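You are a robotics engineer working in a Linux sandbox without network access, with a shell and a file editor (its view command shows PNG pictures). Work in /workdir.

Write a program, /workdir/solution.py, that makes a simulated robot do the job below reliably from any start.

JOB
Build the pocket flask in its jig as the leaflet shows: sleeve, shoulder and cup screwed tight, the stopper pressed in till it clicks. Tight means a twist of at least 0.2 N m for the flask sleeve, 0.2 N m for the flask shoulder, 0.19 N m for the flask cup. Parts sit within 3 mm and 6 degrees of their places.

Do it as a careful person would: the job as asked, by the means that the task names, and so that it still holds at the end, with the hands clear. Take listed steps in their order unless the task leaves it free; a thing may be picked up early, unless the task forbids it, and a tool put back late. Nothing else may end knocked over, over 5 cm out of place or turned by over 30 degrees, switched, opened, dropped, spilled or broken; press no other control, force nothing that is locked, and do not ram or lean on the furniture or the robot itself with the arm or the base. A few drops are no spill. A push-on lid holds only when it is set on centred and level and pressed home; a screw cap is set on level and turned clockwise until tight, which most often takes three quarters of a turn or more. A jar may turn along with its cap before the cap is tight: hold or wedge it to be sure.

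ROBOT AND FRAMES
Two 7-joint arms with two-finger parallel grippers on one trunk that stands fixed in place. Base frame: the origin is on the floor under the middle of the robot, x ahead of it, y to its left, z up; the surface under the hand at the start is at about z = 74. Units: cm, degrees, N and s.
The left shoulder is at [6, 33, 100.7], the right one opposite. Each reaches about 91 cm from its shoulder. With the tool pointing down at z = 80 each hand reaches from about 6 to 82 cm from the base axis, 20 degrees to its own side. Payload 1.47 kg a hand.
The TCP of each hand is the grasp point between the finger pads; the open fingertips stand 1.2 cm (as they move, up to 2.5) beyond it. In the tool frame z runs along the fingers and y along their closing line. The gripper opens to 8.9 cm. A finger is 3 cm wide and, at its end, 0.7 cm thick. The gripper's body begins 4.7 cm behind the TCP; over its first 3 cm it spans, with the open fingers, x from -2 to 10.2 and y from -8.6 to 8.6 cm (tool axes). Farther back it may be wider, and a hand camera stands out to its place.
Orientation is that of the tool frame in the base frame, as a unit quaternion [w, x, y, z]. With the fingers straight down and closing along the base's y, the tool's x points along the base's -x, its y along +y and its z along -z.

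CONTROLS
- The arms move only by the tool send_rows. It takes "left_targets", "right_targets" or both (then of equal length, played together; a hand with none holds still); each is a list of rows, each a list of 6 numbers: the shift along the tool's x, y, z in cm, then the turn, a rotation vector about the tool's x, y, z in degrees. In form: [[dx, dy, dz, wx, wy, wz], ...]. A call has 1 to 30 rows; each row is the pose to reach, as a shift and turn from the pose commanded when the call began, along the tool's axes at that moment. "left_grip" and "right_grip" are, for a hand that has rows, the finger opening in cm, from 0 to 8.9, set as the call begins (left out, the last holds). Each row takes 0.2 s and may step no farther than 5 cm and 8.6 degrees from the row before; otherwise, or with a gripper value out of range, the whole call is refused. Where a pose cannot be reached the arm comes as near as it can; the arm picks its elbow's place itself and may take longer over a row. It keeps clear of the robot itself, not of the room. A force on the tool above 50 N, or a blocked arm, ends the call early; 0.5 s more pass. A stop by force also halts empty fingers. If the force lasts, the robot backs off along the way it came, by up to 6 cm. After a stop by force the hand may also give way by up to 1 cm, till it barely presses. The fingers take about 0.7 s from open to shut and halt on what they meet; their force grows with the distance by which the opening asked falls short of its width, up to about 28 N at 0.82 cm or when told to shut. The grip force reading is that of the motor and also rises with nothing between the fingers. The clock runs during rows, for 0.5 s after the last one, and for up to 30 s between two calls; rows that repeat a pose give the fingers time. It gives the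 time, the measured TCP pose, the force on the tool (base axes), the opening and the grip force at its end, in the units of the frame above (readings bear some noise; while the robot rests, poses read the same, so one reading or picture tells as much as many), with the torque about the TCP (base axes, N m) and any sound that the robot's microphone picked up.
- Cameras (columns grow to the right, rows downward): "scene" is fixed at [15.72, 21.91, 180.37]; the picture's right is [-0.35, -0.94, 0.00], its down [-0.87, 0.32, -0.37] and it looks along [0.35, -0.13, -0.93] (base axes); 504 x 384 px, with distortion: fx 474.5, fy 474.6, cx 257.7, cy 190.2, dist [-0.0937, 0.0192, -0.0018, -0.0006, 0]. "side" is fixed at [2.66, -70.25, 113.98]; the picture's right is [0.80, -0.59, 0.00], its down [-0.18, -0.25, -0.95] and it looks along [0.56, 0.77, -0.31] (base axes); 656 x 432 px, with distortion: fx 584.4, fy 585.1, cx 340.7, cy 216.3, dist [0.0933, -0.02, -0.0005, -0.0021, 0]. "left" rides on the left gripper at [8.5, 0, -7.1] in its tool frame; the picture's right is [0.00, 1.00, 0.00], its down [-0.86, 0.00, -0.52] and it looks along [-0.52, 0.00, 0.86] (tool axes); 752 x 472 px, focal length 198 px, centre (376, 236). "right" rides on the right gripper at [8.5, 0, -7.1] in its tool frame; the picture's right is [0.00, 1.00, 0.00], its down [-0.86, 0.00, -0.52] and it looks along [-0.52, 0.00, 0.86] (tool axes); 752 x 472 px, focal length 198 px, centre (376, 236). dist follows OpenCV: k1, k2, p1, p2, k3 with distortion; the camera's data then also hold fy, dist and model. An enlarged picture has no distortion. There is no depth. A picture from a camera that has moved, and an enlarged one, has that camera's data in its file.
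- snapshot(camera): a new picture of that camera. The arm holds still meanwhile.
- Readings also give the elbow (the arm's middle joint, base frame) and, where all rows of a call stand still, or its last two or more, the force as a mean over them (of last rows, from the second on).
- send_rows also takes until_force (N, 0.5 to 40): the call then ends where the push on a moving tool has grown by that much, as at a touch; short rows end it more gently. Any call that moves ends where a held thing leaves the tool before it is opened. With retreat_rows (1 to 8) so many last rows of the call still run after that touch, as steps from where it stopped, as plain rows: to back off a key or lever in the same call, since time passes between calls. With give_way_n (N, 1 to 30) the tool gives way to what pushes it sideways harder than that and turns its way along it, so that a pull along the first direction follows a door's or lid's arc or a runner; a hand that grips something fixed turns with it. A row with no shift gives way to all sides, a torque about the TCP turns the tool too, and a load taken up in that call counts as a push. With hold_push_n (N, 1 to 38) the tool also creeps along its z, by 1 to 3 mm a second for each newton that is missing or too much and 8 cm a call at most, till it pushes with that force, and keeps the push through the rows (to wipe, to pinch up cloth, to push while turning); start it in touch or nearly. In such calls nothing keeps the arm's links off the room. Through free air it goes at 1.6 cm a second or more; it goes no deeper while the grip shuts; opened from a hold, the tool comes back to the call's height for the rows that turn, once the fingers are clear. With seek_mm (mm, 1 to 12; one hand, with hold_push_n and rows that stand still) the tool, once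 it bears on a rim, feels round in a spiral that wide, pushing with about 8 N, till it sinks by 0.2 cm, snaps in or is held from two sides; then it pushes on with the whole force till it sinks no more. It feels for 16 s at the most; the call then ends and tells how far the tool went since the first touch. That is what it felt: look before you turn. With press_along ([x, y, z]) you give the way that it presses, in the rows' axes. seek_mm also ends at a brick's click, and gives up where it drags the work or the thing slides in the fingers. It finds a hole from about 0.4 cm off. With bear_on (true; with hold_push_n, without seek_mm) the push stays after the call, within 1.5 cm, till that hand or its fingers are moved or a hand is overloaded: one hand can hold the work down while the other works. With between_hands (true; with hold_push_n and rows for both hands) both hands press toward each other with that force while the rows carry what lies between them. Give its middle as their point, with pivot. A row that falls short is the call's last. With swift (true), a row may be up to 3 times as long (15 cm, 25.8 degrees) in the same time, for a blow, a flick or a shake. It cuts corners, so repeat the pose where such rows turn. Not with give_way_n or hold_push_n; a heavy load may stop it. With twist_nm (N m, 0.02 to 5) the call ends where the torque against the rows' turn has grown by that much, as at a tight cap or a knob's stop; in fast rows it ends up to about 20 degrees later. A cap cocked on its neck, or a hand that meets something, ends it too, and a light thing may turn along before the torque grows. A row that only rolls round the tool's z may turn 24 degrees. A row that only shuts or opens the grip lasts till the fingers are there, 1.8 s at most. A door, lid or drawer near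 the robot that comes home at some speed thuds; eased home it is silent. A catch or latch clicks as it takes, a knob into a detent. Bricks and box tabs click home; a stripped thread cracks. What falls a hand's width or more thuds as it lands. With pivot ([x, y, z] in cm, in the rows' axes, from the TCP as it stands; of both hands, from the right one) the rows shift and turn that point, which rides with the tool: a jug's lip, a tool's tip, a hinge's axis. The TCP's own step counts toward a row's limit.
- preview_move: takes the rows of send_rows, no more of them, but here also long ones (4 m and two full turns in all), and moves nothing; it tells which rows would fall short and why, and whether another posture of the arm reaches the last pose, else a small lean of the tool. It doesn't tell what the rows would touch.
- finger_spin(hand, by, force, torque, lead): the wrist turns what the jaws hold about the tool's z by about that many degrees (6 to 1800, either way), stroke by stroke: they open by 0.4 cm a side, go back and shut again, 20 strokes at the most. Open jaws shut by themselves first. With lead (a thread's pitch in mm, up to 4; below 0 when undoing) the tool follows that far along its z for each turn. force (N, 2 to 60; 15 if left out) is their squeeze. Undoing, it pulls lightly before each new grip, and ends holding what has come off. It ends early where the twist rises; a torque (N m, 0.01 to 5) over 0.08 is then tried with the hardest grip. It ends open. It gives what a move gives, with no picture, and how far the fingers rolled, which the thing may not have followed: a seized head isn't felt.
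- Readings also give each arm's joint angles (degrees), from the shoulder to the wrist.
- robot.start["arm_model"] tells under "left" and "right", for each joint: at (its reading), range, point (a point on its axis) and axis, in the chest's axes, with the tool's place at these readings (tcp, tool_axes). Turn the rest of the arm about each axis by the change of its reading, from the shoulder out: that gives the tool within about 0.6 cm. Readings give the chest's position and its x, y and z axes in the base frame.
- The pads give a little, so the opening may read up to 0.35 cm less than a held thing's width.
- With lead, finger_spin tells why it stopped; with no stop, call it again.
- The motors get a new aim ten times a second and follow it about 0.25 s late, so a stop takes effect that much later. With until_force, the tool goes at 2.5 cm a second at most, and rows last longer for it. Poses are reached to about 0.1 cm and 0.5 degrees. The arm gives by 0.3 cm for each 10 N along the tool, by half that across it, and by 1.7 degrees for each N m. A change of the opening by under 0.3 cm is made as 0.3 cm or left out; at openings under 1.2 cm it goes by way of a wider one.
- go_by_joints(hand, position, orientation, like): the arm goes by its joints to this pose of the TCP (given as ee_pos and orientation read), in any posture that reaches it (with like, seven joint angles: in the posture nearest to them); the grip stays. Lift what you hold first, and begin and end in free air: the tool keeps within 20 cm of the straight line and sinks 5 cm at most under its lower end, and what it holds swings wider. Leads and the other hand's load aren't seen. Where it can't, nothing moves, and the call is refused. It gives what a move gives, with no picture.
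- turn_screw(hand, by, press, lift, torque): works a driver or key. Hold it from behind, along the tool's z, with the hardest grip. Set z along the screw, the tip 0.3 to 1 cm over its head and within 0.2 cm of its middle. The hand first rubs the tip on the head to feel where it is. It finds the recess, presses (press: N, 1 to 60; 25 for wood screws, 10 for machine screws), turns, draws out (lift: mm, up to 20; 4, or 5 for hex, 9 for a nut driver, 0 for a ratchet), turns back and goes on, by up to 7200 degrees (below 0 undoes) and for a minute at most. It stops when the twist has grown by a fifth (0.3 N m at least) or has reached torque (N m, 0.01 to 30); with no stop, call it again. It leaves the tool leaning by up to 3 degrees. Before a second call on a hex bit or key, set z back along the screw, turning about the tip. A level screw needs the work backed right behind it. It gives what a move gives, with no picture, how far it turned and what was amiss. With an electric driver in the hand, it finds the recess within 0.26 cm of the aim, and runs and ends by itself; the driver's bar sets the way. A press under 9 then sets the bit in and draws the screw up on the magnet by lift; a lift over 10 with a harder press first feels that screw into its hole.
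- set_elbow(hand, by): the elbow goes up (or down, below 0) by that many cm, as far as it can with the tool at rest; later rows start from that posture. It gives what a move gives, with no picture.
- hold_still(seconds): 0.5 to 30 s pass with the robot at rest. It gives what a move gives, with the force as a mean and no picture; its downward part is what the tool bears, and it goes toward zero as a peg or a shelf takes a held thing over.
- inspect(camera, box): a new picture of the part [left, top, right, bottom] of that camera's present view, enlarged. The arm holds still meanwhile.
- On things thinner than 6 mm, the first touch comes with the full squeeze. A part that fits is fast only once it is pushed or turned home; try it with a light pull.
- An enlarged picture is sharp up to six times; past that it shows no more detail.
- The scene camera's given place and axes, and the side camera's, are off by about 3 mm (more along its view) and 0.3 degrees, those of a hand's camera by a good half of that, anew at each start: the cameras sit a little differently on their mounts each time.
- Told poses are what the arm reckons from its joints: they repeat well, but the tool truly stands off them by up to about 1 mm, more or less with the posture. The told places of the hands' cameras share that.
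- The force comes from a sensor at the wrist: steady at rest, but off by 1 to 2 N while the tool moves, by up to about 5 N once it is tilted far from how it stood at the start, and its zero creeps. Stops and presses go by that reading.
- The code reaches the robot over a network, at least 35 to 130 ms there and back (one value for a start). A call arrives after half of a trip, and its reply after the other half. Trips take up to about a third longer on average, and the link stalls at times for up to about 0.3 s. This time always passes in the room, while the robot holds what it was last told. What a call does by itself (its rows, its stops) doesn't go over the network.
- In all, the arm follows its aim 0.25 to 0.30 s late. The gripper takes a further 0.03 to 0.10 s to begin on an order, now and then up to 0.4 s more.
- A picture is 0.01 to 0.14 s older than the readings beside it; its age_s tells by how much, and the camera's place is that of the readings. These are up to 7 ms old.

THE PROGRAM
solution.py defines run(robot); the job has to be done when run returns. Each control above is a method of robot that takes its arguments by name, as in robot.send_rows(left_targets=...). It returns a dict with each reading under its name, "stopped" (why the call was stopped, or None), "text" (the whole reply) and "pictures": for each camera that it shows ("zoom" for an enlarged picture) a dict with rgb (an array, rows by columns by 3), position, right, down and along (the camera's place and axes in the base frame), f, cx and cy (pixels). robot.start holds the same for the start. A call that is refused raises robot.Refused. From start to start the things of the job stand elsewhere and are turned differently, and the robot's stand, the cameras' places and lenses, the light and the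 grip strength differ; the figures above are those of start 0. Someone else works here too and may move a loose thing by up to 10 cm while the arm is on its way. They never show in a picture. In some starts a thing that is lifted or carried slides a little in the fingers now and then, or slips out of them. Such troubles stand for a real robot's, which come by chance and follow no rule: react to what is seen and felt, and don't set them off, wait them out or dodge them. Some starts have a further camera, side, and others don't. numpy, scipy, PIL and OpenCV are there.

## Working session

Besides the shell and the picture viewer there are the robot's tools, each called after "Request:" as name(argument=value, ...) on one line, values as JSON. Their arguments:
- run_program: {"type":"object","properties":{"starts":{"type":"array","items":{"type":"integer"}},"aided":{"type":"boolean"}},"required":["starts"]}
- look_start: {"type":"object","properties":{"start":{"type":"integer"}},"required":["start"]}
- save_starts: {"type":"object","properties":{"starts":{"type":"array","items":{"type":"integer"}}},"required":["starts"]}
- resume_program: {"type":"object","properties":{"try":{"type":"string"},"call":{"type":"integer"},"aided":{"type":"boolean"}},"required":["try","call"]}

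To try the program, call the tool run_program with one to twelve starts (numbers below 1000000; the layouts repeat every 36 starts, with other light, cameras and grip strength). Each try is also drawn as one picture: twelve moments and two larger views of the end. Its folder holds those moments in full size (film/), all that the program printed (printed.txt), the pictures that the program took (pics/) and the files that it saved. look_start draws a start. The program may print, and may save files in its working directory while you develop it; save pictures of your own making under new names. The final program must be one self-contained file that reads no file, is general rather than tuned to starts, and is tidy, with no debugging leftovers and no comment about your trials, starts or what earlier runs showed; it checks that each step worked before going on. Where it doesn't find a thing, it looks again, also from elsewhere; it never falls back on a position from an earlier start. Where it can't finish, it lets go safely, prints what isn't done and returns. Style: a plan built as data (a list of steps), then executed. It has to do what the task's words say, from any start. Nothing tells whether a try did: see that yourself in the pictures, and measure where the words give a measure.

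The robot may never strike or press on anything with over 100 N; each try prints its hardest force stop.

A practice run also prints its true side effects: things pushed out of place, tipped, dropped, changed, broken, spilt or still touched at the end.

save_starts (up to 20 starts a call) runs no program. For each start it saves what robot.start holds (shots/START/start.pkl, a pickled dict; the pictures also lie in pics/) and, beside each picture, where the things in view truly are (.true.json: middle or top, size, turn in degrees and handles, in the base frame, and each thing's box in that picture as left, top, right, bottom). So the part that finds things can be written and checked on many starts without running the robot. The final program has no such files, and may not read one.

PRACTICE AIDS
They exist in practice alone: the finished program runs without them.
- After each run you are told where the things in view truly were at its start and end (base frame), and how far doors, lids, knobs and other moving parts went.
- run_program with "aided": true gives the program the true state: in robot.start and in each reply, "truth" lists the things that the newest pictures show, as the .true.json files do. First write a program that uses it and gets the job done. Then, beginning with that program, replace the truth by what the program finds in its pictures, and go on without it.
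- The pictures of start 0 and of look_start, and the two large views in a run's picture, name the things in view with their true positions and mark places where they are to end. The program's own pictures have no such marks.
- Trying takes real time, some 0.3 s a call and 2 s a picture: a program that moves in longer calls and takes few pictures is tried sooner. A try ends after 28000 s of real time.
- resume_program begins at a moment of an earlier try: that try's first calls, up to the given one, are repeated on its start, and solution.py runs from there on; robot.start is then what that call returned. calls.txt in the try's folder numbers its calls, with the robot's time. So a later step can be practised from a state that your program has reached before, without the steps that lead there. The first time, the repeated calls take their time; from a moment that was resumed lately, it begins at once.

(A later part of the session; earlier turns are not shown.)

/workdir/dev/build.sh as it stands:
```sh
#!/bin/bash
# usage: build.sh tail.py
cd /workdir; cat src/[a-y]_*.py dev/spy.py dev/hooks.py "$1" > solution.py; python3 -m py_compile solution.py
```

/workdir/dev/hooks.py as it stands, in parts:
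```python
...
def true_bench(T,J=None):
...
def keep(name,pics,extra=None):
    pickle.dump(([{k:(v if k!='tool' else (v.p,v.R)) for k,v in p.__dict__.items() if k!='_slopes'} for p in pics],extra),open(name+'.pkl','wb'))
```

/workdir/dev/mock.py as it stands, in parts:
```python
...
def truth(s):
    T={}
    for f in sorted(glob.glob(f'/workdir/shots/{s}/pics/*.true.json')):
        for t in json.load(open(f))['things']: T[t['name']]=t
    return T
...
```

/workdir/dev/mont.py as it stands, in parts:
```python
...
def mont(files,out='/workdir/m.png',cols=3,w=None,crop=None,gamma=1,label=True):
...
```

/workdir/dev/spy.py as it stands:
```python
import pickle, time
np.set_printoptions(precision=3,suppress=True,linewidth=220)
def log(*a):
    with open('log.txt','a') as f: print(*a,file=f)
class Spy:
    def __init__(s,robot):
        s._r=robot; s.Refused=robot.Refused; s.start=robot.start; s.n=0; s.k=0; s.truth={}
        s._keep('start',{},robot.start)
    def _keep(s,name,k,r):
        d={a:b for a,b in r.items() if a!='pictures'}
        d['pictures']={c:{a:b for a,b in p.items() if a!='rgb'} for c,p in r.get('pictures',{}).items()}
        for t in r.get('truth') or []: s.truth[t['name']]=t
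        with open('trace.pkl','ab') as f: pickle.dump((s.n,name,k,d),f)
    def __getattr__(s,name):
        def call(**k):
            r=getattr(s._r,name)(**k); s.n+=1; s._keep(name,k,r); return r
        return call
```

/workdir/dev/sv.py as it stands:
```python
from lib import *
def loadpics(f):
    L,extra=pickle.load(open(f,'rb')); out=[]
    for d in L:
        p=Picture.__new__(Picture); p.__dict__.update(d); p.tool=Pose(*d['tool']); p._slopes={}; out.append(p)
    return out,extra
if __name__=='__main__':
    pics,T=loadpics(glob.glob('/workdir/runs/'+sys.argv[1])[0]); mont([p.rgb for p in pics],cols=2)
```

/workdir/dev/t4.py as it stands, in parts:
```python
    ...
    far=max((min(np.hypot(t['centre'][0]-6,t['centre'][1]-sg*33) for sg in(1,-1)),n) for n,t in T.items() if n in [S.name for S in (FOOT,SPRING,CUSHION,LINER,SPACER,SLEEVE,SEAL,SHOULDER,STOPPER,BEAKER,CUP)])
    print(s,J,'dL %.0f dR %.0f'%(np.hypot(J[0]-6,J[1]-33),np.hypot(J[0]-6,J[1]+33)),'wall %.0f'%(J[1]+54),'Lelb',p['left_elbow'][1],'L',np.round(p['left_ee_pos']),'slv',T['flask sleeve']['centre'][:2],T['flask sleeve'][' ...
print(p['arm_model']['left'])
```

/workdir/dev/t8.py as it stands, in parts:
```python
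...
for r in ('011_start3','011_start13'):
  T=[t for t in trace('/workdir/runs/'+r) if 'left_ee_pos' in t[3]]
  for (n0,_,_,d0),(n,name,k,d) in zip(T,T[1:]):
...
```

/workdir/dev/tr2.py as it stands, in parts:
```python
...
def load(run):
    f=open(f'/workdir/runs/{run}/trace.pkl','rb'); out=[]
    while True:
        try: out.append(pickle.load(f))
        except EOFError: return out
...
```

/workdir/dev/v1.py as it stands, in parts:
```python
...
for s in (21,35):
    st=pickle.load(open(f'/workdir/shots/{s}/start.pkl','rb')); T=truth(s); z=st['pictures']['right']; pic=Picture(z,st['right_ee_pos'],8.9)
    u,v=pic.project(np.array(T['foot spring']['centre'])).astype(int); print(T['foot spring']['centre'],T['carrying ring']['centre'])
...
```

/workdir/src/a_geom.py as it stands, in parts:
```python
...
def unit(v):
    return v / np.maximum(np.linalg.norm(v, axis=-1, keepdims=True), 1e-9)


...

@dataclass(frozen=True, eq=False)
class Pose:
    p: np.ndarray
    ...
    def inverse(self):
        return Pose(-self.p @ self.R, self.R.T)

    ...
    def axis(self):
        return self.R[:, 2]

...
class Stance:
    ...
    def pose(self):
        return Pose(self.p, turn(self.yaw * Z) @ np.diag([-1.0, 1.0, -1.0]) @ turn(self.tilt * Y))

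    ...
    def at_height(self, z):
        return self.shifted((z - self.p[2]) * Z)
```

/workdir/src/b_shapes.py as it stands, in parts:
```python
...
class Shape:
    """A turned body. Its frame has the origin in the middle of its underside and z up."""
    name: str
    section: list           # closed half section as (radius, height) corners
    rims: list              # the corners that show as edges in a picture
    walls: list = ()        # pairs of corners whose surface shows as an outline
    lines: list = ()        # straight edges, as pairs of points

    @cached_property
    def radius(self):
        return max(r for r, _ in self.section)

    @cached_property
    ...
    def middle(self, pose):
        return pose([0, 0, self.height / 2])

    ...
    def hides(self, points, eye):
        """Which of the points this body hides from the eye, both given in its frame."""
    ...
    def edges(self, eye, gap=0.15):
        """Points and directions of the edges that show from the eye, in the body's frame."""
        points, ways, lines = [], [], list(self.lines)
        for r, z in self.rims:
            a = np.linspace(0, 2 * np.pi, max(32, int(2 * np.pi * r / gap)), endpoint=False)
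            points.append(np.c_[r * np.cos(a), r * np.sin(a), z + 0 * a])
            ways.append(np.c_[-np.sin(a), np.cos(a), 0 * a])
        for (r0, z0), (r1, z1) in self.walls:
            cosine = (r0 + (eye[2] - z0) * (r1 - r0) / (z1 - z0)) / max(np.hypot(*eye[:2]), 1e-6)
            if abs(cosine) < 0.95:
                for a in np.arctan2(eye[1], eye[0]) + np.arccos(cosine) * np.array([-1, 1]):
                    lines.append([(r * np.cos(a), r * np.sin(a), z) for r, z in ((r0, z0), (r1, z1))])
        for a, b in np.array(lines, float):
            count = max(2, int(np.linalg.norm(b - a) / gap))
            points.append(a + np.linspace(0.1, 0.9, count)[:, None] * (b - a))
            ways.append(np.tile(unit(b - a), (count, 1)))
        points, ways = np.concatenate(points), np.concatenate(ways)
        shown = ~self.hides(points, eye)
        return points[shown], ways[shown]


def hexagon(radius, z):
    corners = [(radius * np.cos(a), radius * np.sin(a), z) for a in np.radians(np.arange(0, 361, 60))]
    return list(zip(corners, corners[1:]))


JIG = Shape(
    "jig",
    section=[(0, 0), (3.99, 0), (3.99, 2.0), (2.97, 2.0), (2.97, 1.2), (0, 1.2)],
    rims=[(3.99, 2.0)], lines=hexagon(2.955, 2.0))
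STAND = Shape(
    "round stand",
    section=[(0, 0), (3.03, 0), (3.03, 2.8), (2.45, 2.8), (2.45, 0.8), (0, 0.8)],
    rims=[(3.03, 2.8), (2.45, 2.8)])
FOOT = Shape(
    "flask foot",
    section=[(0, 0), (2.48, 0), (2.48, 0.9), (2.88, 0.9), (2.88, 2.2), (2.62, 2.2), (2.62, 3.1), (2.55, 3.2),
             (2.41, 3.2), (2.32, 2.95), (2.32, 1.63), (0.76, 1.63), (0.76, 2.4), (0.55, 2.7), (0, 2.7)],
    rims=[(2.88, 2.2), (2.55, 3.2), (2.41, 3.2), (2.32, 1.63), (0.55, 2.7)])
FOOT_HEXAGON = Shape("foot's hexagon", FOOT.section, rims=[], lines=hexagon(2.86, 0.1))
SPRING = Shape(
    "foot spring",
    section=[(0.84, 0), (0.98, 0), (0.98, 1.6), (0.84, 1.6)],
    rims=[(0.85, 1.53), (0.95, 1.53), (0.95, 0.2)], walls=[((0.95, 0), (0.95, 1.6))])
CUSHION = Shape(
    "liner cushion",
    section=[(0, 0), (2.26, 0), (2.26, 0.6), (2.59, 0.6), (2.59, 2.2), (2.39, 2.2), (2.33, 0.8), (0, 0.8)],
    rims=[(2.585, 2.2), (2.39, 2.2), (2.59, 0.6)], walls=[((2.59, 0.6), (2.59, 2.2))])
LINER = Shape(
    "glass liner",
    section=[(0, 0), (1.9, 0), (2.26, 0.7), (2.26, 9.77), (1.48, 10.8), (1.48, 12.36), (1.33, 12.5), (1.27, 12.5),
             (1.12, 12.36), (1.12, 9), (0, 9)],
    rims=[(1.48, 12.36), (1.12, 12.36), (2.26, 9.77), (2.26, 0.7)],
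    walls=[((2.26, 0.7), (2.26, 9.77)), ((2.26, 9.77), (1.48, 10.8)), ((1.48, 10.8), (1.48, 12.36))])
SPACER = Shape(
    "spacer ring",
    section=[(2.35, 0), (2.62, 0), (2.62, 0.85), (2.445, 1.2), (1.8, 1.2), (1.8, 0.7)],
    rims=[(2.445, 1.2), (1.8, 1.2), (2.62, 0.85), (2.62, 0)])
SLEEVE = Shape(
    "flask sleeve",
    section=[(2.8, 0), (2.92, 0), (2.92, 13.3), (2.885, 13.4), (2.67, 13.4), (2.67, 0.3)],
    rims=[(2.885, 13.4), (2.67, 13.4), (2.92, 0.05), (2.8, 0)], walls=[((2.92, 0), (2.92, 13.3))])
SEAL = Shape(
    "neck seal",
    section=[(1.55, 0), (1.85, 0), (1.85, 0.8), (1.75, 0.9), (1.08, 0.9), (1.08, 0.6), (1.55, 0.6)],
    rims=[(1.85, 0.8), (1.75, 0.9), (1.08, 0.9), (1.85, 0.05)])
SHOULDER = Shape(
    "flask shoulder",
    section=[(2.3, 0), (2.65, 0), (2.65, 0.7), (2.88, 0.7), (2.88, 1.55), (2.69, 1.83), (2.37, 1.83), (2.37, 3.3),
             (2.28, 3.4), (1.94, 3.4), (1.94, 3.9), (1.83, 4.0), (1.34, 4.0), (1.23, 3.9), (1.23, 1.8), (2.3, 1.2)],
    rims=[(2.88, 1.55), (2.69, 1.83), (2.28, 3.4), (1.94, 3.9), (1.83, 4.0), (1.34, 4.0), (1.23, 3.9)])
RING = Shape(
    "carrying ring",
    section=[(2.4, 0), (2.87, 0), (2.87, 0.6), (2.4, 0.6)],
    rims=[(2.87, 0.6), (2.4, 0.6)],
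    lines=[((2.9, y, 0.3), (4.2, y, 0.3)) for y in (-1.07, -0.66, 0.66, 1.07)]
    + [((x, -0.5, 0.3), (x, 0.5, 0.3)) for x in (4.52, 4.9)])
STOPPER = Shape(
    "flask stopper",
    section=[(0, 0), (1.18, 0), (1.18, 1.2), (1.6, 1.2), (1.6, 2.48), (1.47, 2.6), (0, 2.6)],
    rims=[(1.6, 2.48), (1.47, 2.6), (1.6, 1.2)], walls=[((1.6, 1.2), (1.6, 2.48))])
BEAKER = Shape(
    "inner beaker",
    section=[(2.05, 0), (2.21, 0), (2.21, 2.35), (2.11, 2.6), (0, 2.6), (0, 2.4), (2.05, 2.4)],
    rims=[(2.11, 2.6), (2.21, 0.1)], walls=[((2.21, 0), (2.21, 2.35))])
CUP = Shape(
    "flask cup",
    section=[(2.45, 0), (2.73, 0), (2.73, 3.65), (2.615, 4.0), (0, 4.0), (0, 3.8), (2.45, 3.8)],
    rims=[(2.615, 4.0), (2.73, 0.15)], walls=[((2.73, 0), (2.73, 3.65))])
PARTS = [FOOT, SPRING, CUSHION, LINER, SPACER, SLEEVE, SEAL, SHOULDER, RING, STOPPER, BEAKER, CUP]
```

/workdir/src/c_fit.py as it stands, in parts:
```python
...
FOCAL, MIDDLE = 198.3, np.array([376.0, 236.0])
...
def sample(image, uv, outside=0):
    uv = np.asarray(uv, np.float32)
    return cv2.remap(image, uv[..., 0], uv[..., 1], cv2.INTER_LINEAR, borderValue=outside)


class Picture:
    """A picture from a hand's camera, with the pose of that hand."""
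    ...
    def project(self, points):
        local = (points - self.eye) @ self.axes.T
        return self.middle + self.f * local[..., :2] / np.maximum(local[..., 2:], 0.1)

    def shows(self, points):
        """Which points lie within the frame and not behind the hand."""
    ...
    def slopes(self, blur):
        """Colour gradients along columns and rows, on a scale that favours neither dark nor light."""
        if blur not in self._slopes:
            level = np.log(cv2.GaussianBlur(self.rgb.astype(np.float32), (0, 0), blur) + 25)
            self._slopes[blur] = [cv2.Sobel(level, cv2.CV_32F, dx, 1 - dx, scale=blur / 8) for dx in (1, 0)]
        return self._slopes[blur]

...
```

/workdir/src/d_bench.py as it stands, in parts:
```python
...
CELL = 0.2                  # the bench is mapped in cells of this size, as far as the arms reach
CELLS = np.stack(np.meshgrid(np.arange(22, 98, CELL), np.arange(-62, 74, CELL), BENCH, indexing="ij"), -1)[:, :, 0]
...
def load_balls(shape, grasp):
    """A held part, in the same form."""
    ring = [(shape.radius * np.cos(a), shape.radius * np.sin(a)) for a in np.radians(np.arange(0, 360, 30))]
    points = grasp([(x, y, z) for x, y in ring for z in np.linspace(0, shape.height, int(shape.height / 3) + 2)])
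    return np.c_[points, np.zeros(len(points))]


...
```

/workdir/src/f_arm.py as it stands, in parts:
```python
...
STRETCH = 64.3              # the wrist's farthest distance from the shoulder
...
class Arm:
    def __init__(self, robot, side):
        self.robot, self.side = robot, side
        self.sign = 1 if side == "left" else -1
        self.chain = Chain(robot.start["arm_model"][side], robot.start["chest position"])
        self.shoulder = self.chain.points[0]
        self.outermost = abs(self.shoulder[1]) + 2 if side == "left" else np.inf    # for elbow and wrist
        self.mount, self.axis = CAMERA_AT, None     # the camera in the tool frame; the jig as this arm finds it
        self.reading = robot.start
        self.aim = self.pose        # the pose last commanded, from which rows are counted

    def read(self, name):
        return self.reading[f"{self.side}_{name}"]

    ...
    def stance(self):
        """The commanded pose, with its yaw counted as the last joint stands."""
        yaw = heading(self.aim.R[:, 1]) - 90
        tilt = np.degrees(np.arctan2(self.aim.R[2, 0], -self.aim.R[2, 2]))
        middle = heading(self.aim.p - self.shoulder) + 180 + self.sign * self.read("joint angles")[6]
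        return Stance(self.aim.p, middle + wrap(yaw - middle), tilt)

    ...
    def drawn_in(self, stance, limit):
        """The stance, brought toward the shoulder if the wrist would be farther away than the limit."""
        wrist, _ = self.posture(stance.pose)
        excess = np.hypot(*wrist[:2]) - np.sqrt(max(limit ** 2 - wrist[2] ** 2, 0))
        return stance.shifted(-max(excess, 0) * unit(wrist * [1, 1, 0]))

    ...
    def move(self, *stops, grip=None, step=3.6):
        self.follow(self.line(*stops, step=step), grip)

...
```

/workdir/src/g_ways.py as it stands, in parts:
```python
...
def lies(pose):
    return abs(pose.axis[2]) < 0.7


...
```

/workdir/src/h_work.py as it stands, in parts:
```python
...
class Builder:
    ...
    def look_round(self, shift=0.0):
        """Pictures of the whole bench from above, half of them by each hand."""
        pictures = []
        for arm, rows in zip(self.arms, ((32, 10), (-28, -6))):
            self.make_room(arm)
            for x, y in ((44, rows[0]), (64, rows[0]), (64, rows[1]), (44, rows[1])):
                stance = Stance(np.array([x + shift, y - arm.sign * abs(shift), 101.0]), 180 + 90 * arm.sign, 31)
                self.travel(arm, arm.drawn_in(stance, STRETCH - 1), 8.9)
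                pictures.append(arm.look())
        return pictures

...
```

View /workdir/m.png

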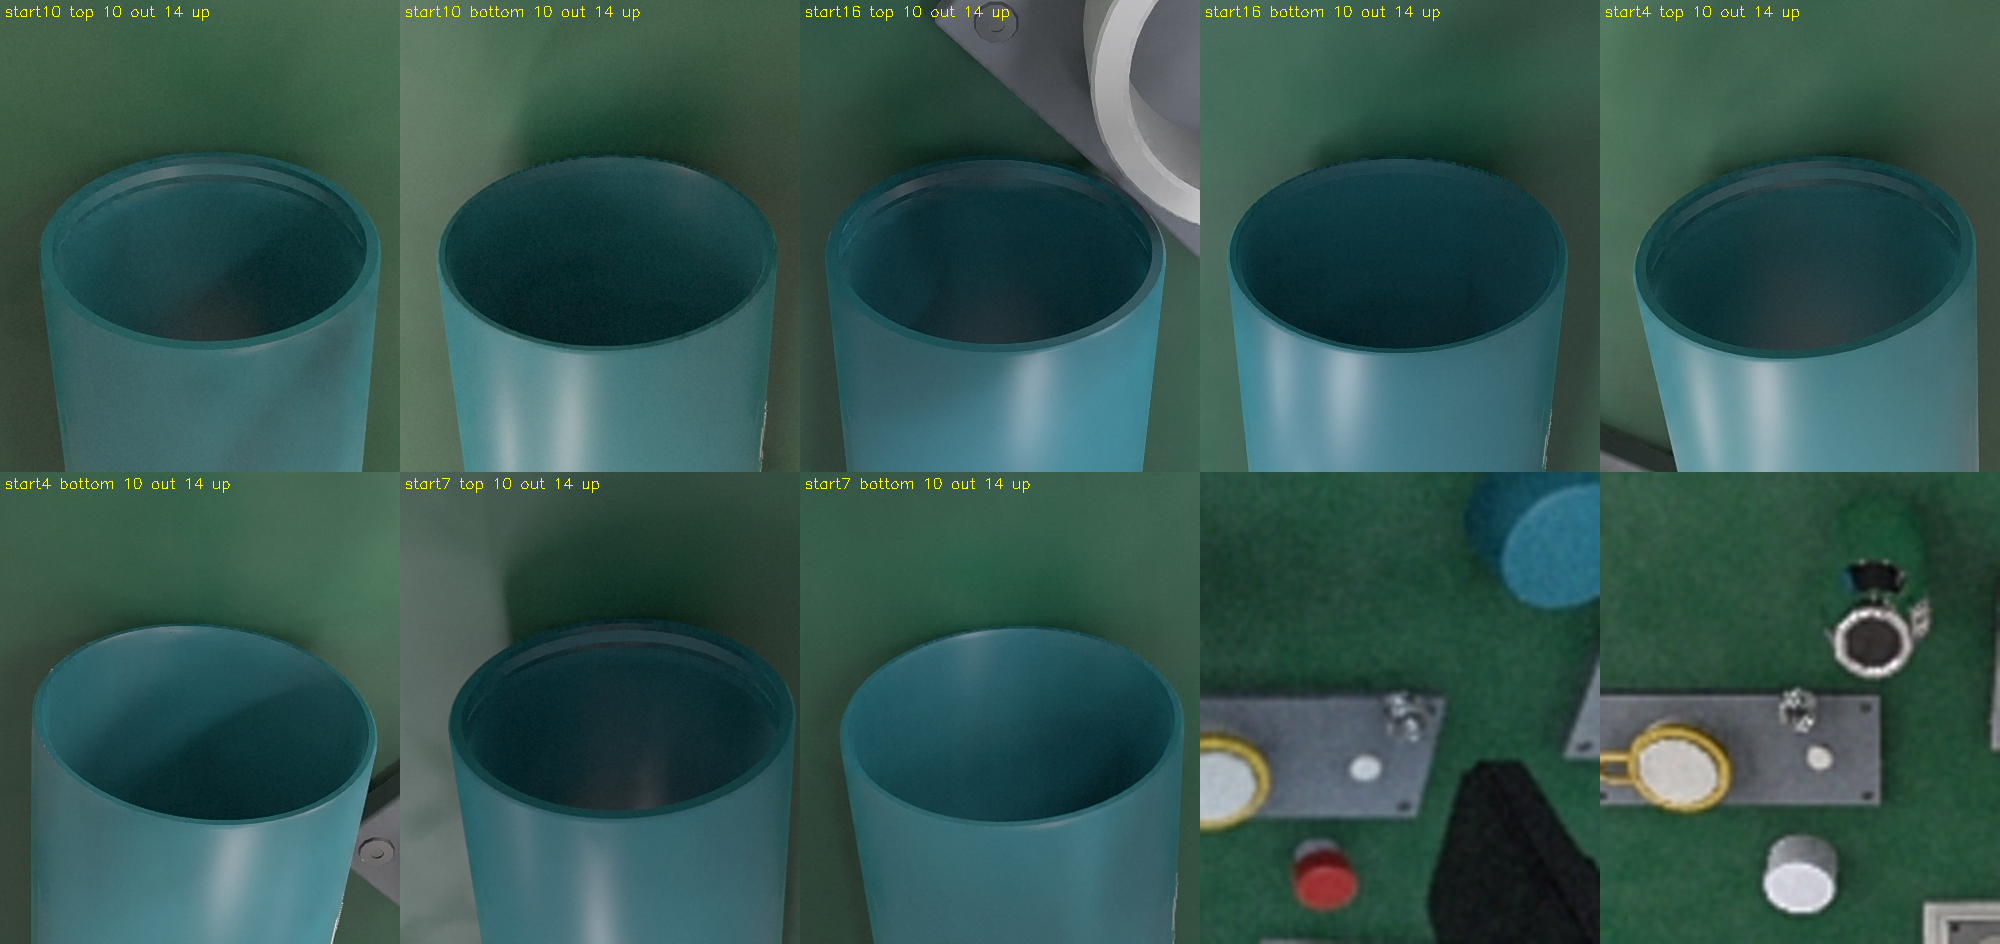

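```bash
cd /workdir/dev; cat > col.py <<'E'
from sv import *
G={}; exec(open('hooks.py').read().split('def tpose')[1].join(['def tpose','']).split('def keep')[0],globals())
spot={FOOT:(2.0,1.63),SPRING:(.9,1.6),CUSHION:(1.2,.8),LINER:(1.3,12.5),SPACER:(2.12,1.2),SEAL:(1.42,.9),SHOULDER:(2.1,3.4),RING:(2.63,.6),STOPPER:(.8,2.6),BEAKER:(1.2,2.6),CUP:(1.5,4),JIG:(3.5,2),STAND:(2.74,2.8)}
rows={}; mats=[]
def mat(p):
    c=p.rgb.reshape(-1,3).astype(float); g=(c[:,1]>1.25*c[:,0])&(c[:,1]>1.1*c[:,2])&(c[:,1]>30); return np.median(c[g],0),g.mean()
for s in range(36):
    st=pickle.load(open(f'/workdir/shots/{s}/start.pkl','rb')); b=true_bench(truth(s))
    for h in('left','right'):
        p=Picture(st['pictures'][h],st[h+'_ee_pos'],8.9); m,fr=mat(p); mats.append(np.r_[m,fr])
        for S,(r,z) in list(spot.items())+[(SLEEVE,(0,0))]:
            po=b.things[S]; a=np.arange(0,6.28,.3); P=po(np.c_[r*np.cos(a),r*np.sin(a),z+0*a])
            if S is SLEEVE: P=po(np.c_[0*a,0*a,3+a])+2.9*Z
            if not p.shows(P).all() or np.linalg.norm(P[0]-p.eye)>55 or (lies(po) and S is not SLEEVE): continue
            c=np.median(sample(p.rgb.astype(np.float32),p.project(P)[None])[0],0); rows.setdefault(S.name,[]).append(np.r_[c,m])
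mats=np.array(mats); print('mat',np.percentile(mats,[0,5,50,95,100],axis=0)); print(np.percentile(np.log(mats[:,[0,2]]/mats[:,1:2]),[0,5,50,95,100],axis=0))
for n,r in rows.items():
    r=np.array(r); 
    for tag,c in(('raw',r[:,:3]),('bal',r[:,:3]/r[:,3:]*[46,92,62])):
        l=np.log(c+12); f=np.c_[l[:,0]-l[:,1],l[:,2]-l[:,1],l.mean(1)]; q=np.percentile(f,[3,50,97],axis=0)
        print('%-15s'%n,tag,len(r),np.median(c,0).round(),'r-g',q[:,0].round(2),'b-g',q[:,1].round(2),'lum',q[:,2].round(2))
E
python3 col.py
```

```text
mat [[ 34.     65.     48.      0.137]
 [ 38.     71.55   52.      0.163]
 [ 48.     87.5    63.5     0.254]
 [ 58.    106.45   79.45    0.387]
 [ 61.    111.     86.      0.502]]
[[-0.744 -0.477]
 [-0.679 -0.371]
 [-0.608 -0.313]
 [-0.551 -0.23 ]
 [-0.459 -0.223]]
flask foot      raw 48 [14. 15. 16.] r-g [-0.12 -0.02  0.06] b-g [-0.05  0.04  0.09] lum [2.88 3.32 3.71]
flask foot      bal 48 [14. 15. 15.] r-g [-0.16 -0.07  0.01] b-g [-0.08 -0.01  0.04] lum [2.94 3.27 3.73]
liner cushion   raw 39 [89. 40. 37.] r-g [0.6  0.67 0.71] b-g [-0.15 -0.09 -0.02] lum [3.88 4.13 4.29]
liner cushion   bal 39 [88. 43. 35.] r-g [0.51 0.6  0.66] b-g [-0.2  -0.15 -0.13] lum [3.95 4.15 4.26]
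glass liner     raw 45 [136. 135. 132.] r-g [-0.11  0.02  0.07] b-g [-0.12 -0.03  0.03] lum [4.42 5.   5.24]
glass liner     bal 45 [134. 145. 131.] r-g [-0.16 -0.06  0.01] b-g [-0.19 -0.1  -0.08] lum [4.38 5.01 5.18]
spacer ring     raw 36 [174. 170. 155.] r-g [-0.03  0.03  0.05] b-g [-0.16 -0.1  -0.02] lum [4.81 5.18 5.42]
spacer ring     bal 36 [174. 186. 152.] r-g [-0.1  -0.05  0.01] b-g [-0.22 -0.18 -0.15] lum [4.78 5.2  5.38]
flask shoulder  raw 53 [30. 34. 34.] r-g [-0.26 -0.11  0.01] b-g [-0.13 -0.01  0.08] lum [3.53 3.8  4.46]
flask shoulder  bal 53 [27. 36. 31.] r-g [-0.31 -0.16 -0.05] b-g [-0.18 -0.08 -0.02] lum [3.57 3.76 4.38]
flask cup       raw 52 [ 53. 118. 132.] r-g [-0.76 -0.69 -0.5 ] b-g [0.05 0.09 0.16] lum [4.43 4.66 4.9 ]
flask cup       bal 52 [ 52. 125. 127.] r-g [-0.82 -0.76 -0.61] b-g [-0.    0.02  0.04] lum [4.51 4.67 4.81]
jig             raw 43 [206. 204. 199.] r-g [-0.03  0.01  0.06] b-g [-0.07 -0.02  0.04] lum [5.15 5.38 5.51]
jig             bal 43 [192. 208. 186.] r-g [-0.11 -0.06 -0.01] b-g [-0.12 -0.1  -0.09] lum [5.23 5.34 5.43]
round stand     raw 33 [188. 189. 184.] r-g [-0.02  0.01  0.05] b-g [-0.06 -0.02  0.03] lum [4.91 5.31 5.45]
round stand     bal 33 [182. 198. 176.] r-g [-0.11 -0.07 -0.02] b-g [-0.13 -0.1  -0.08] lum [4.93 5.28 5.41]
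neck seal       raw 49 [178. 180. 180.] r-g [-0.09 -0.02  0.02] b-g [-0.05  0.01  0.07] lum [4.85 5.25 5.45]
neck seal       bal 49 [168. 190. 174.] r-g [-0.16 -0.1  -0.06] b-g [-0.11 -0.07 -0.05] lum [4.92 5.24 5.36]
carrying ring   raw 34 [172. 150.  86.] r-g [0.08 0.13 0.16] b-g [-0.63 -0.48 -0.34] lum [4.71 4.96 5.17]
carrying ring   bal 34 [171. 162.  84.] r-g [0.01 0.06 0.13] b-g [-0.71 -0.56 -0.4 ] lum [4.72 4.99 5.07]
flask stopper   raw 46 [174.  56.  52.] r-g [0.84 1.   1.09] b-g [-0.11 -0.05  0.01] lum [4.37 4.53 4.74]
flask stopper   bal 46 [165.  56.  49.] r-g [0.75 0.94 1.02] b-g [-0.14 -0.12 -0.09] lum [4.41 4.51 4.68]
inner beaker    raw 49 [214. 213. 220.] r-g [-0.05  0.    0.05] b-g [-0.01  0.03  0.09] lum [5.25 5.43 5.59]
inner beaker    bal 49 [207. 223. 213.] r-g [-0.11 -0.07 -0.03] b-g [-0.13 -0.05 -0.02] lum [5.21 5.42 5.5 ]
flask sleeve    raw 32 [ 47. 107. 119.] r-g [-0.74 -0.69 -0.56] b-g [0.04 0.09 0.16] lum [4.22 4.58 4.81]
flask sleeve    bal 32 [ 46. 114. 114.] r-g [-0.81 -0.77 -0.64] b-g [-0.02  0.01  0.03] lum [4.32 4.58 4.66]
foot spring     raw 43 [ 91. 105.  95.] r-g [-0.36 -0.12 -0.01] b-g [-0.23 -0.07  0.01] lum [4.22 4.69 5.1 ]
foot spring     bal 43 [ 87. 105.  88.] r-g [-0.45 -0.18 -0.06] b-g [-0.28 -0.15 -0.08] lum [4.26 4.66 5.08]
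```

```bash
cd /workdir; python3 - <<'E'
p='src/b_shapes.py'; s=open(p).read()
s=s.replace('''    name: str
    section''','''    name: str
    colour: tuple
    section''')
col={'"jig"':'WHITE','"round stand"':'WHITE','"flask foot"':'BLACK','"foot spring"':'STEEL','"liner cushion"':'(90, 40, 37)','"glass liner"':'STEEL','"spacer ring"':'(175, 170, 155)','"flask sleeve"':'TEAL','"neck seal"':'WHITE','"flask shoulder"':'BLACK','"carrying ring"':'(175, 150, 70)','"flask stopper"':'(175, 56, 52)','"inner beaker"':'WHITE','"flask cup"':'TEAL'}
for k,v in col.items(): assert '    '+k+',\n' in s; s=s.replace('    '+k+',\n','    '+k+', '+v+',\n')
s=s.replace('''"foot's hexagon", FOOT.section''','''"foot's hexagon", BLACK, FOOT.section''')
s=s.replace('JIG = Shape(','GREEN, TEAL = (48, 88, 63), (50, 112, 125)\nBLACK, STEEL, WHITE = (22, 23, 24), (115, 118, 115), (195, 195, 195)\n\nJIG = Shape(')
s=s.replace('''            a = np.linspace(0, 2 * np.pi, max(32, int(2 * np.pi * r / gap)), endpoint=False)
            points.append(np.c_[r * np.cos(a), r * np.sin(a), z + 0 * a])
            ways.append(np.c_[-np.sin(a), np.cos(a), 0 * a])
''','''            outward = compass(max(32, int(2 * np.pi * r / gap)))
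            points.append(r * outward + z * Z)
            ways.append(np.cross(Z, outward))
''')
s=s.replace('''def hexagon(radius, z):
    corners = [(radius * np.cos(a), radius * np.sin(a), z) for a in np.radians(np.arange(0, 361, 60))]
    return list(zip(corners, corners[1:]))
''','''def hexagon(radius, z):
    corners = radius * compass(6) + z * Z
    return list(zip(corners, np.roll(corners, 1, axis=0)))
''')
s=s.replace('''        shown = ~self.hides(points, eye)
        return points[shown], ways[shown]
''','''        shown = ~self.hides(points, eye)
        return points[shown], ways[shown]

    def skin(self, eye):
        """Points of the surface that face the eye, in the body's frame."""
        corners, points = np.array(self.section), []
        for a, b in zip(corners, np.roll(corners, -1, axis=0)):
            (dr, dz), count = unit(b - a), int(np.linalg.norm(b - a) + 0.85)
            for r, z in a + np.outer((np.arange(count) + 0.5) / count, b - a):
                outward = compass(int(6 * r) + 4)
                points.append((r * outward + z * Z)[(dz * outward - dr * Z) @ unit(eye) > 0.6])
        points = np.concatenate(points)
        return points[~self.hides(points, eye)]
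''')
open(p,'w').write(s)
p='src/a_geom.py'; s=open(p).read()
s=s.replace('''@dataclass(frozen=True, eq=False)
class Pose:''','''def compass(count):
    """So many level directions, evenly spread."""
    angles = np.linspace(0, 2 * np.pi, count, endpoint=False)
    return np.c_[np.cos(angles), np.sin(angles), np.zeros(count)]


@dataclass(frozen=True, eq=False)
class Pose:''')
open(p,'w').write(s)
p='src/d_bench.py'; s=open(p).read()
s=s.replace('''    ring = [(shape.radius * np.cos(a), shape.radius * np.sin(a)) for a in np.radians(np.arange(0, 360, 30))]
    points = grasp([(x, y, z) for x, y in ring for z in np.linspace(0, shape.height, int(shape.height / 3) + 2)])
''','''    heights = np.linspace(0, shape.height, int(shape.height / 3) + 2)
    points = grasp([shape.radius * outward + z * Z for outward in compass(12) for z in heights])
''')
open(p,'w').write(s)
E
cat > src/e_survey.py <<'E'
# ---------------------------------------------------------------- finding the things on the bench

LAYER = 0.4                 # the room over the bench is mapped in layers this far apart
BORDER = 40                 # cells added round a layer, so that it can be shifted


def likeness(rgb, colour):
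    """How well each pixel agrees with a colour, from 0 to 1; its tint counts more than its brightness."""
    tint = np.log(np.array(colour, np.float32) + 12)
    off = np.log(rgb.astype(np.float32) + 12) - tint
    brighter = off.mean(-1)
    return np.exp(-off.var(-1) / (0.07 + 0.2 * tint.std()) ** 2 - (brighter / 0.9) ** 2)


def edge_field(picture):
    """Edges as vectors along the bench, with their angle doubled so that both sides of an edge agree."""
    field = sum(slope * complex(*axis[:2]) for slope, axis in zip(picture.slopes(0.8), picture.axes))
    field = (field ** 2).sum(-1)
    field /= np.abs(field) + 0.05 ** 2
    return np.dstack([field.real, field.imag]).astype(np.float32)


class Overview:
    """Pictures from above, laid over each other at each height: only what truly lies at that height agrees."""

    def __init__(self, pictures):
        self.pictures = pictures
        rows, columns = np.indices(pictures[0].rgb.shape[:2])
        rays = unit(np.dstack([columns - MIDDLE[0], rows - MIDDLE[1], np.full(rows.shape, FOCAL)]))
        free = pictures[0].shows(pictures[0].eye + 40 * rays @ pictures[0].axes)
        self.weight = (ndimage.binary_erosion(free, iterations=4) * rays[..., 2] ** 3).astype(np.float32)
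        self._seen, self._layers = {}, {}

    def flattened(self, images, height):
        """One image for each picture, each as it lies on the cells at this height over the bench."""
        corners = np.float32([(0, 0), (99, 0), (99, 99), (0, 99)])
        for picture, image in zip(self.pictures, images):
            uv = picture.project(CELLS[0, 0] + np.c_[corners[:, ::-1] * CELL, [height] * 4])
            yield cv2.warpPerspective(image, cv2.getPerspectiveTransform(np.float32(uv), corners), CELLS.shape[1::-1])

    def layer(self, colour, k):
        """How well the k-th layer agrees with a colour, or with None its edges."""
        if colour not in self._seen:
            self._seen[colour] = [np.atleast_3d(likeness(picture.rgb, colour) if colour else edge_field(picture))
                                  * self.weight[..., None] for picture in self.pictures]
        if (colour, k) not in self._layers:
            weight = sum(self.flattened([self.weight] * len(self.pictures), k * LAYER)) + 0.1
            layer = np.atleast_3d(sum(self.flattened(self._seen[colour], k * LAYER))) / weight[..., None]
            self._layers[colour, k] = np.pad(layer, [(BORDER, BORDER)] * 2 + [(0, 0)]).transpose(2, 0, 1).copy()
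        return self._layers[colour, k]

    def agreement(self, colour, points, factors):
        """For each cell, the mean over the points if they are placed there."""
        rows, columns = CELLS.shape[:2]
        total = np.zeros((rows, columns), np.float32)
        for (i, j, k), factor in zip(np.round(points / [CELL, CELL, LAYER]).astype(int) + [BORDER, BORDER, 0], factors):
            for plane, share in zip(self.layer(colour, k), factor):
                total += np.float32(share) * plane[i:i + rows, j:j + columns]
        return total / max(len(points), 1)

    def score(self, shape, pose):
        """For each cell, how well the pictures show the shape there; the pose is counted from the cell."""
        eye = pose.inverse(500 * Z)
        points, ways = shape.edges(eye, gap=0.4)
        ways = ways @ pose.R.T
        level = np.abs(ways[:, 2]) < 0.7
        doubled = 2 * np.arctan2(ways[level, 1], ways[level, 0])
        edges = self.agreement(None, pose(points[level]), -np.c_[np.cos(doubled), np.sin(doubled)])
        skin = pose(shape.skin(eye))
        return np.maximum(edges, 0), self.agreement(shape.colour, skin, np.ones((len(skin), 1)))
E
cat > dev/v2.py <<'E'
from sv import *
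exec(open('hooks.py').read().split('def tpose')[1].join(['def tpose','']).split('def keep')[0],globals())
pics,T=loadpics(glob.glob('/workdir/runs/'+sys.argv[1])[0]); b=true_bench(T); t=time.time(); o=Overview(pics); print(time.time()-t)
for S in [JIG,STAND]+PARTS:
    po=b.things[S]; m=S.middle(po)*[1,1,0]+74*Z; rel=Pose(po.p-m,po.R); t=time.time()
    e,c=o.score(S,rel); sc=e*c; d=np.linalg.norm(CELLS-m,axis=-1); near=d<1.0
    k=np.unravel_index(np.where(near,sc,0).argmax(),sc.shape); k2=np.unravel_index(np.where(d>2.5,sc,0).argmax(),sc.shape)
    who=min(b.things,key=lambda s:np.linalg.norm((s.middle(b.things[s])-CELLS[k2])[:2]))
    print('%-15s %.2f (e %.2f c %.2f) off'%(S.name,sc[k],e[k],c[k]),(CELLS[k]-m)[:2].round(1),'| rival %.2f (e %.2f c %.2f)'%(sc[k2],e[k2],c[k2]),(CELLS[k2]-b.things[JIG].p)[:2].round(),who.name if np.linalg.norm((who.middle(b.things[who])-CELLS[k2])[:2])<4 else '','%.1fs'%(time.time()-t))
w=o.weight>0; im=pics[2].rgb.copy(); im[~w]//=2; im[~w,0]+=60
def top(a): return np.ascontiguousarray(a[::-1,::-1])
rgb=sum(o.flattened([p.rgb*o.weight[...,None] for p in pics],1.0))/(sum(o.flattened([o.weight]*8,1.0))[...,None]+1e-3)
g=np.max(list(o.flattened([likeness(p.rgb,GREEN)*w for p in pics],0)),axis=0)
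E=np.hypot(*o.layer(None,5))[40:-40,40:-40]
mont([im,top(rgb.astype(np.uint8)),top((g*255).astype(np.uint8)),top((E*255).astype(np.uint8))],cols=2)
E
cd dev; python3 v2.py '016_start16/survey0*'
```

```text
0.606727123260498
jig             0.53 (e 0.71 c 0.75) off [-0.3  0. ] | rival 0.18 (e 0.44 c 0.41) [ 5. 16.] round stand 0.6s
round stand     0.48 (e 0.88 c 0.54) off [-0.3  0.1] | rival 0.33 (e 0.60 c 0.54) [  6. -23.] carrying ring 0.1s
flask foot      0.30 (e 0.62 c 0.47) off [-0.7 -0.1] | rival 0.18 (e 0.60 c 0.30) [ 5. 17.] round stand 0.4s
foot spring     0.00 (e 0.00 c 0.00) off [-29.3 -38.9] | rival 0.00 (e 0.00 c 0.00) [-44. -71.]  0.0s
liner cushion   0.41 (e 0.75 c 0.55) off [-0.1  0.1] | rival 0.09 (e 0.30 c 0.31) [  8. -54.]  0.4s
glass liner     0.28 (e 0.56 c 0.49) off [-0.1 -0.1] | rival 0.18 (e 0.30 c 0.60) [30. -1.]  0.5s
spacer ring     0.76 (e 0.85 c 0.90) off [-0.4  0.1] | rival 0.23 (e 0.51 c 0.44) [  7. -23.] carrying ring 0.4s
flask sleeve    0.48 (e 0.63 c 0.75) off [-0.4 -0.1] | rival 0.18 (e 0.29 c 0.62) [-1. 28.] flask sleeve 0.6s
neck seal       0.67 (e 0.90 c 0.74) off [-0.2  0. ] | rival 0.26 (e 0.28 c 0.91) [  7. -23.] carrying ring 0.0s
flask shoulder  0.35 (e 0.64 c 0.56) off [-0.1 -0.1] | rival 0.16 (e 0.40 c 0.40) [16. 26.] flask foot 0.2s
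carrying ring   0.66 (e 0.80 c 0.83) off [-0.1 -0. ] | rival 0.02 (e 0.15 c 0.16) [  4. -28.]  0.3s
flask stopper   0.32 (e 0.80 c 0.40) off [-0.2 -0.1] | rival 0.09 (e 0.15 c 0.57) [ 16. -60.]  0.3s
inner beaker    0.36 (e 0.55 c 0.66) off [-0.4  0.1] | rival 0.48 (e 0.53 c 0.91) [  6. -24.] carrying ring 0.1s
flask cup       0.53 (e 0.62 c 0.85) off [-0.2  0. ] | rival 0.13 (e 0.16 c 0.83) [ 5. 23.]  0.1s
```

View /workdir/m.png

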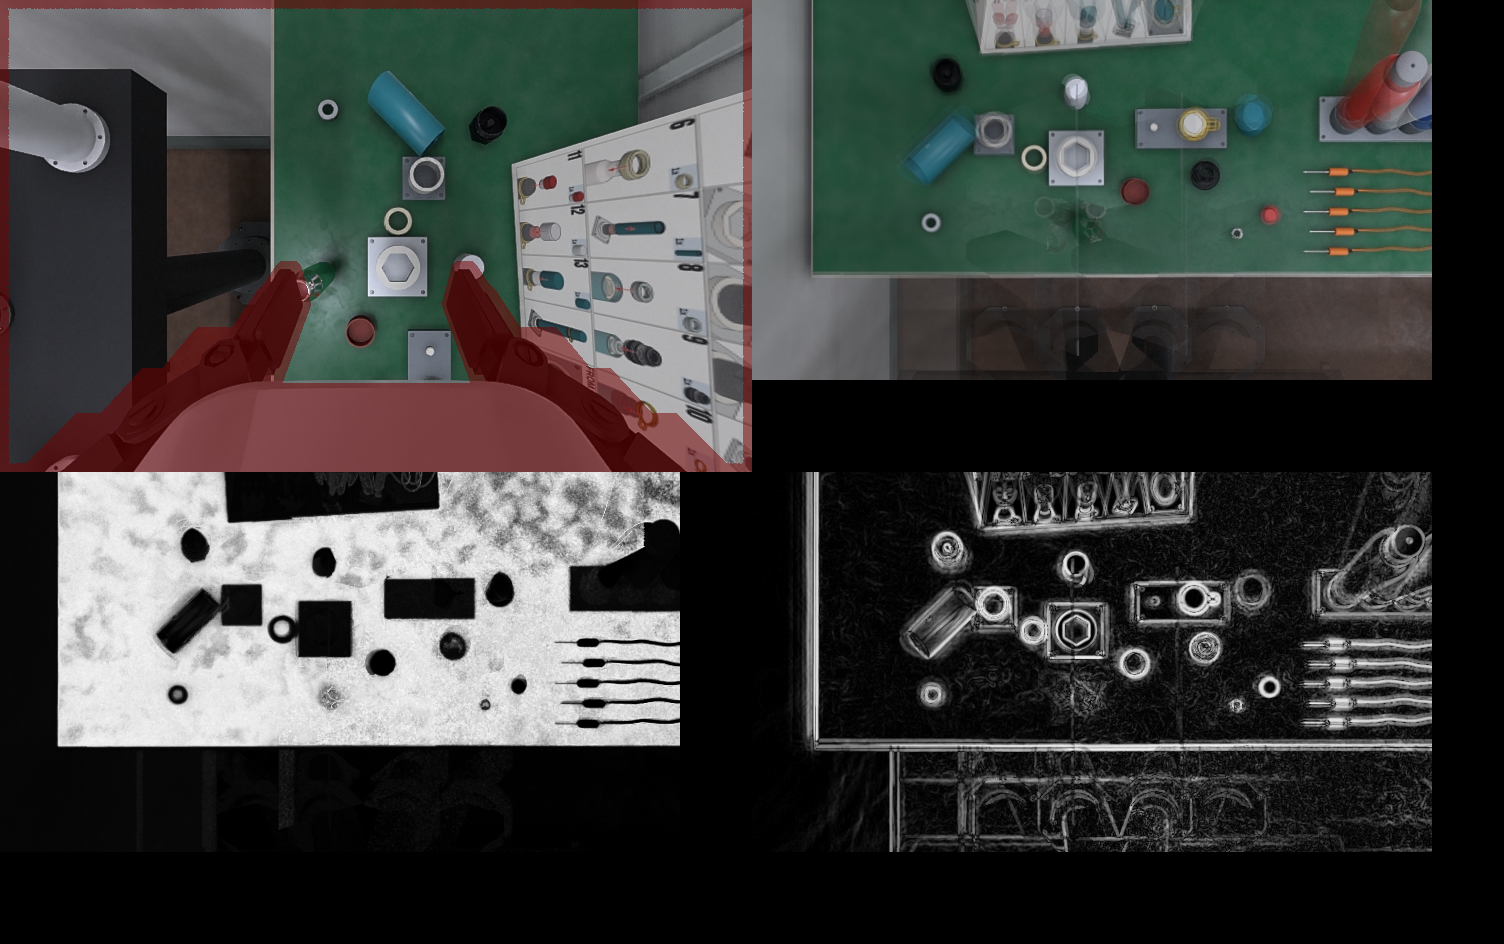

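```bash
cd /workdir; python3 - <<'E'
import pickle,numpy as np
np.set_printoptions(precision=1,suppress=True,linewidth=200)
A=[]
for s in range(36):
    st=pickle.load(open(f'shots/{s}/start.pkl','rb')); A.append(np.r_[st['left_ee_pos'],st['right_ee_pos'],st['left_elbow'][1],st['chest position'],st['left_orientation'][1]*100,st['right_orientation'][1]*100])
A=np.array(A); print(A.min(0)); print(A.max(0))
p='src/h_work.py'; s=open(p).read()
s=s.replace("((32, 10), (-28, -6))","((28, 4), (-26, 0))")
open(p,'w').write(s)
E
cat > dev/e7.py <<'E'
def run(robot):
    robot=_spy[0]=Spy(robot); s=Builder(robot)
    for arm in s.arms: arm.move(arm.drawn_in(arm.stance.at_height(max(arm.pose.p[2],100)),STRETCH))
    pics=s.look_round(); keep('survey%03d'%s.robot.n,pics,dict(s.robot.truth)); log('ok')
E
dev/build.sh dev/e7.py; python3 dev/mock.py 0 2 10 24 31 15 8 19 2>&1 | cut -c1-200
```

```text
[ 25.    9.2  98.4  34.8 -60.8  98.2  25.7  -0.   -0.  100.7  -0.1  -0.1]
[ 48.4  55.5 109.2  53.5  -7.3 109.1  52.8   0.    0.  100.7   0.2   0.2]
0 calls 19 rows 197 swings 2 1s      ok
2 calls 18 rows 196 swings 1 1s      ok
10 calls 18 rows 196 swings 1 1s   margin 2.4(:travel/look_round)   ok
24 calls 21 rows 227 swings 2 1s elbow -12.3(:)     ok
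31 calls 19 rows 197 swings 1 1s      ok
15 calls 17 rows 194 swings 0 0s      ok
8 calls 19 rows 199 swings 1 1s      ok
19 calls 20 rows 200 swings 2 1s      ok
```

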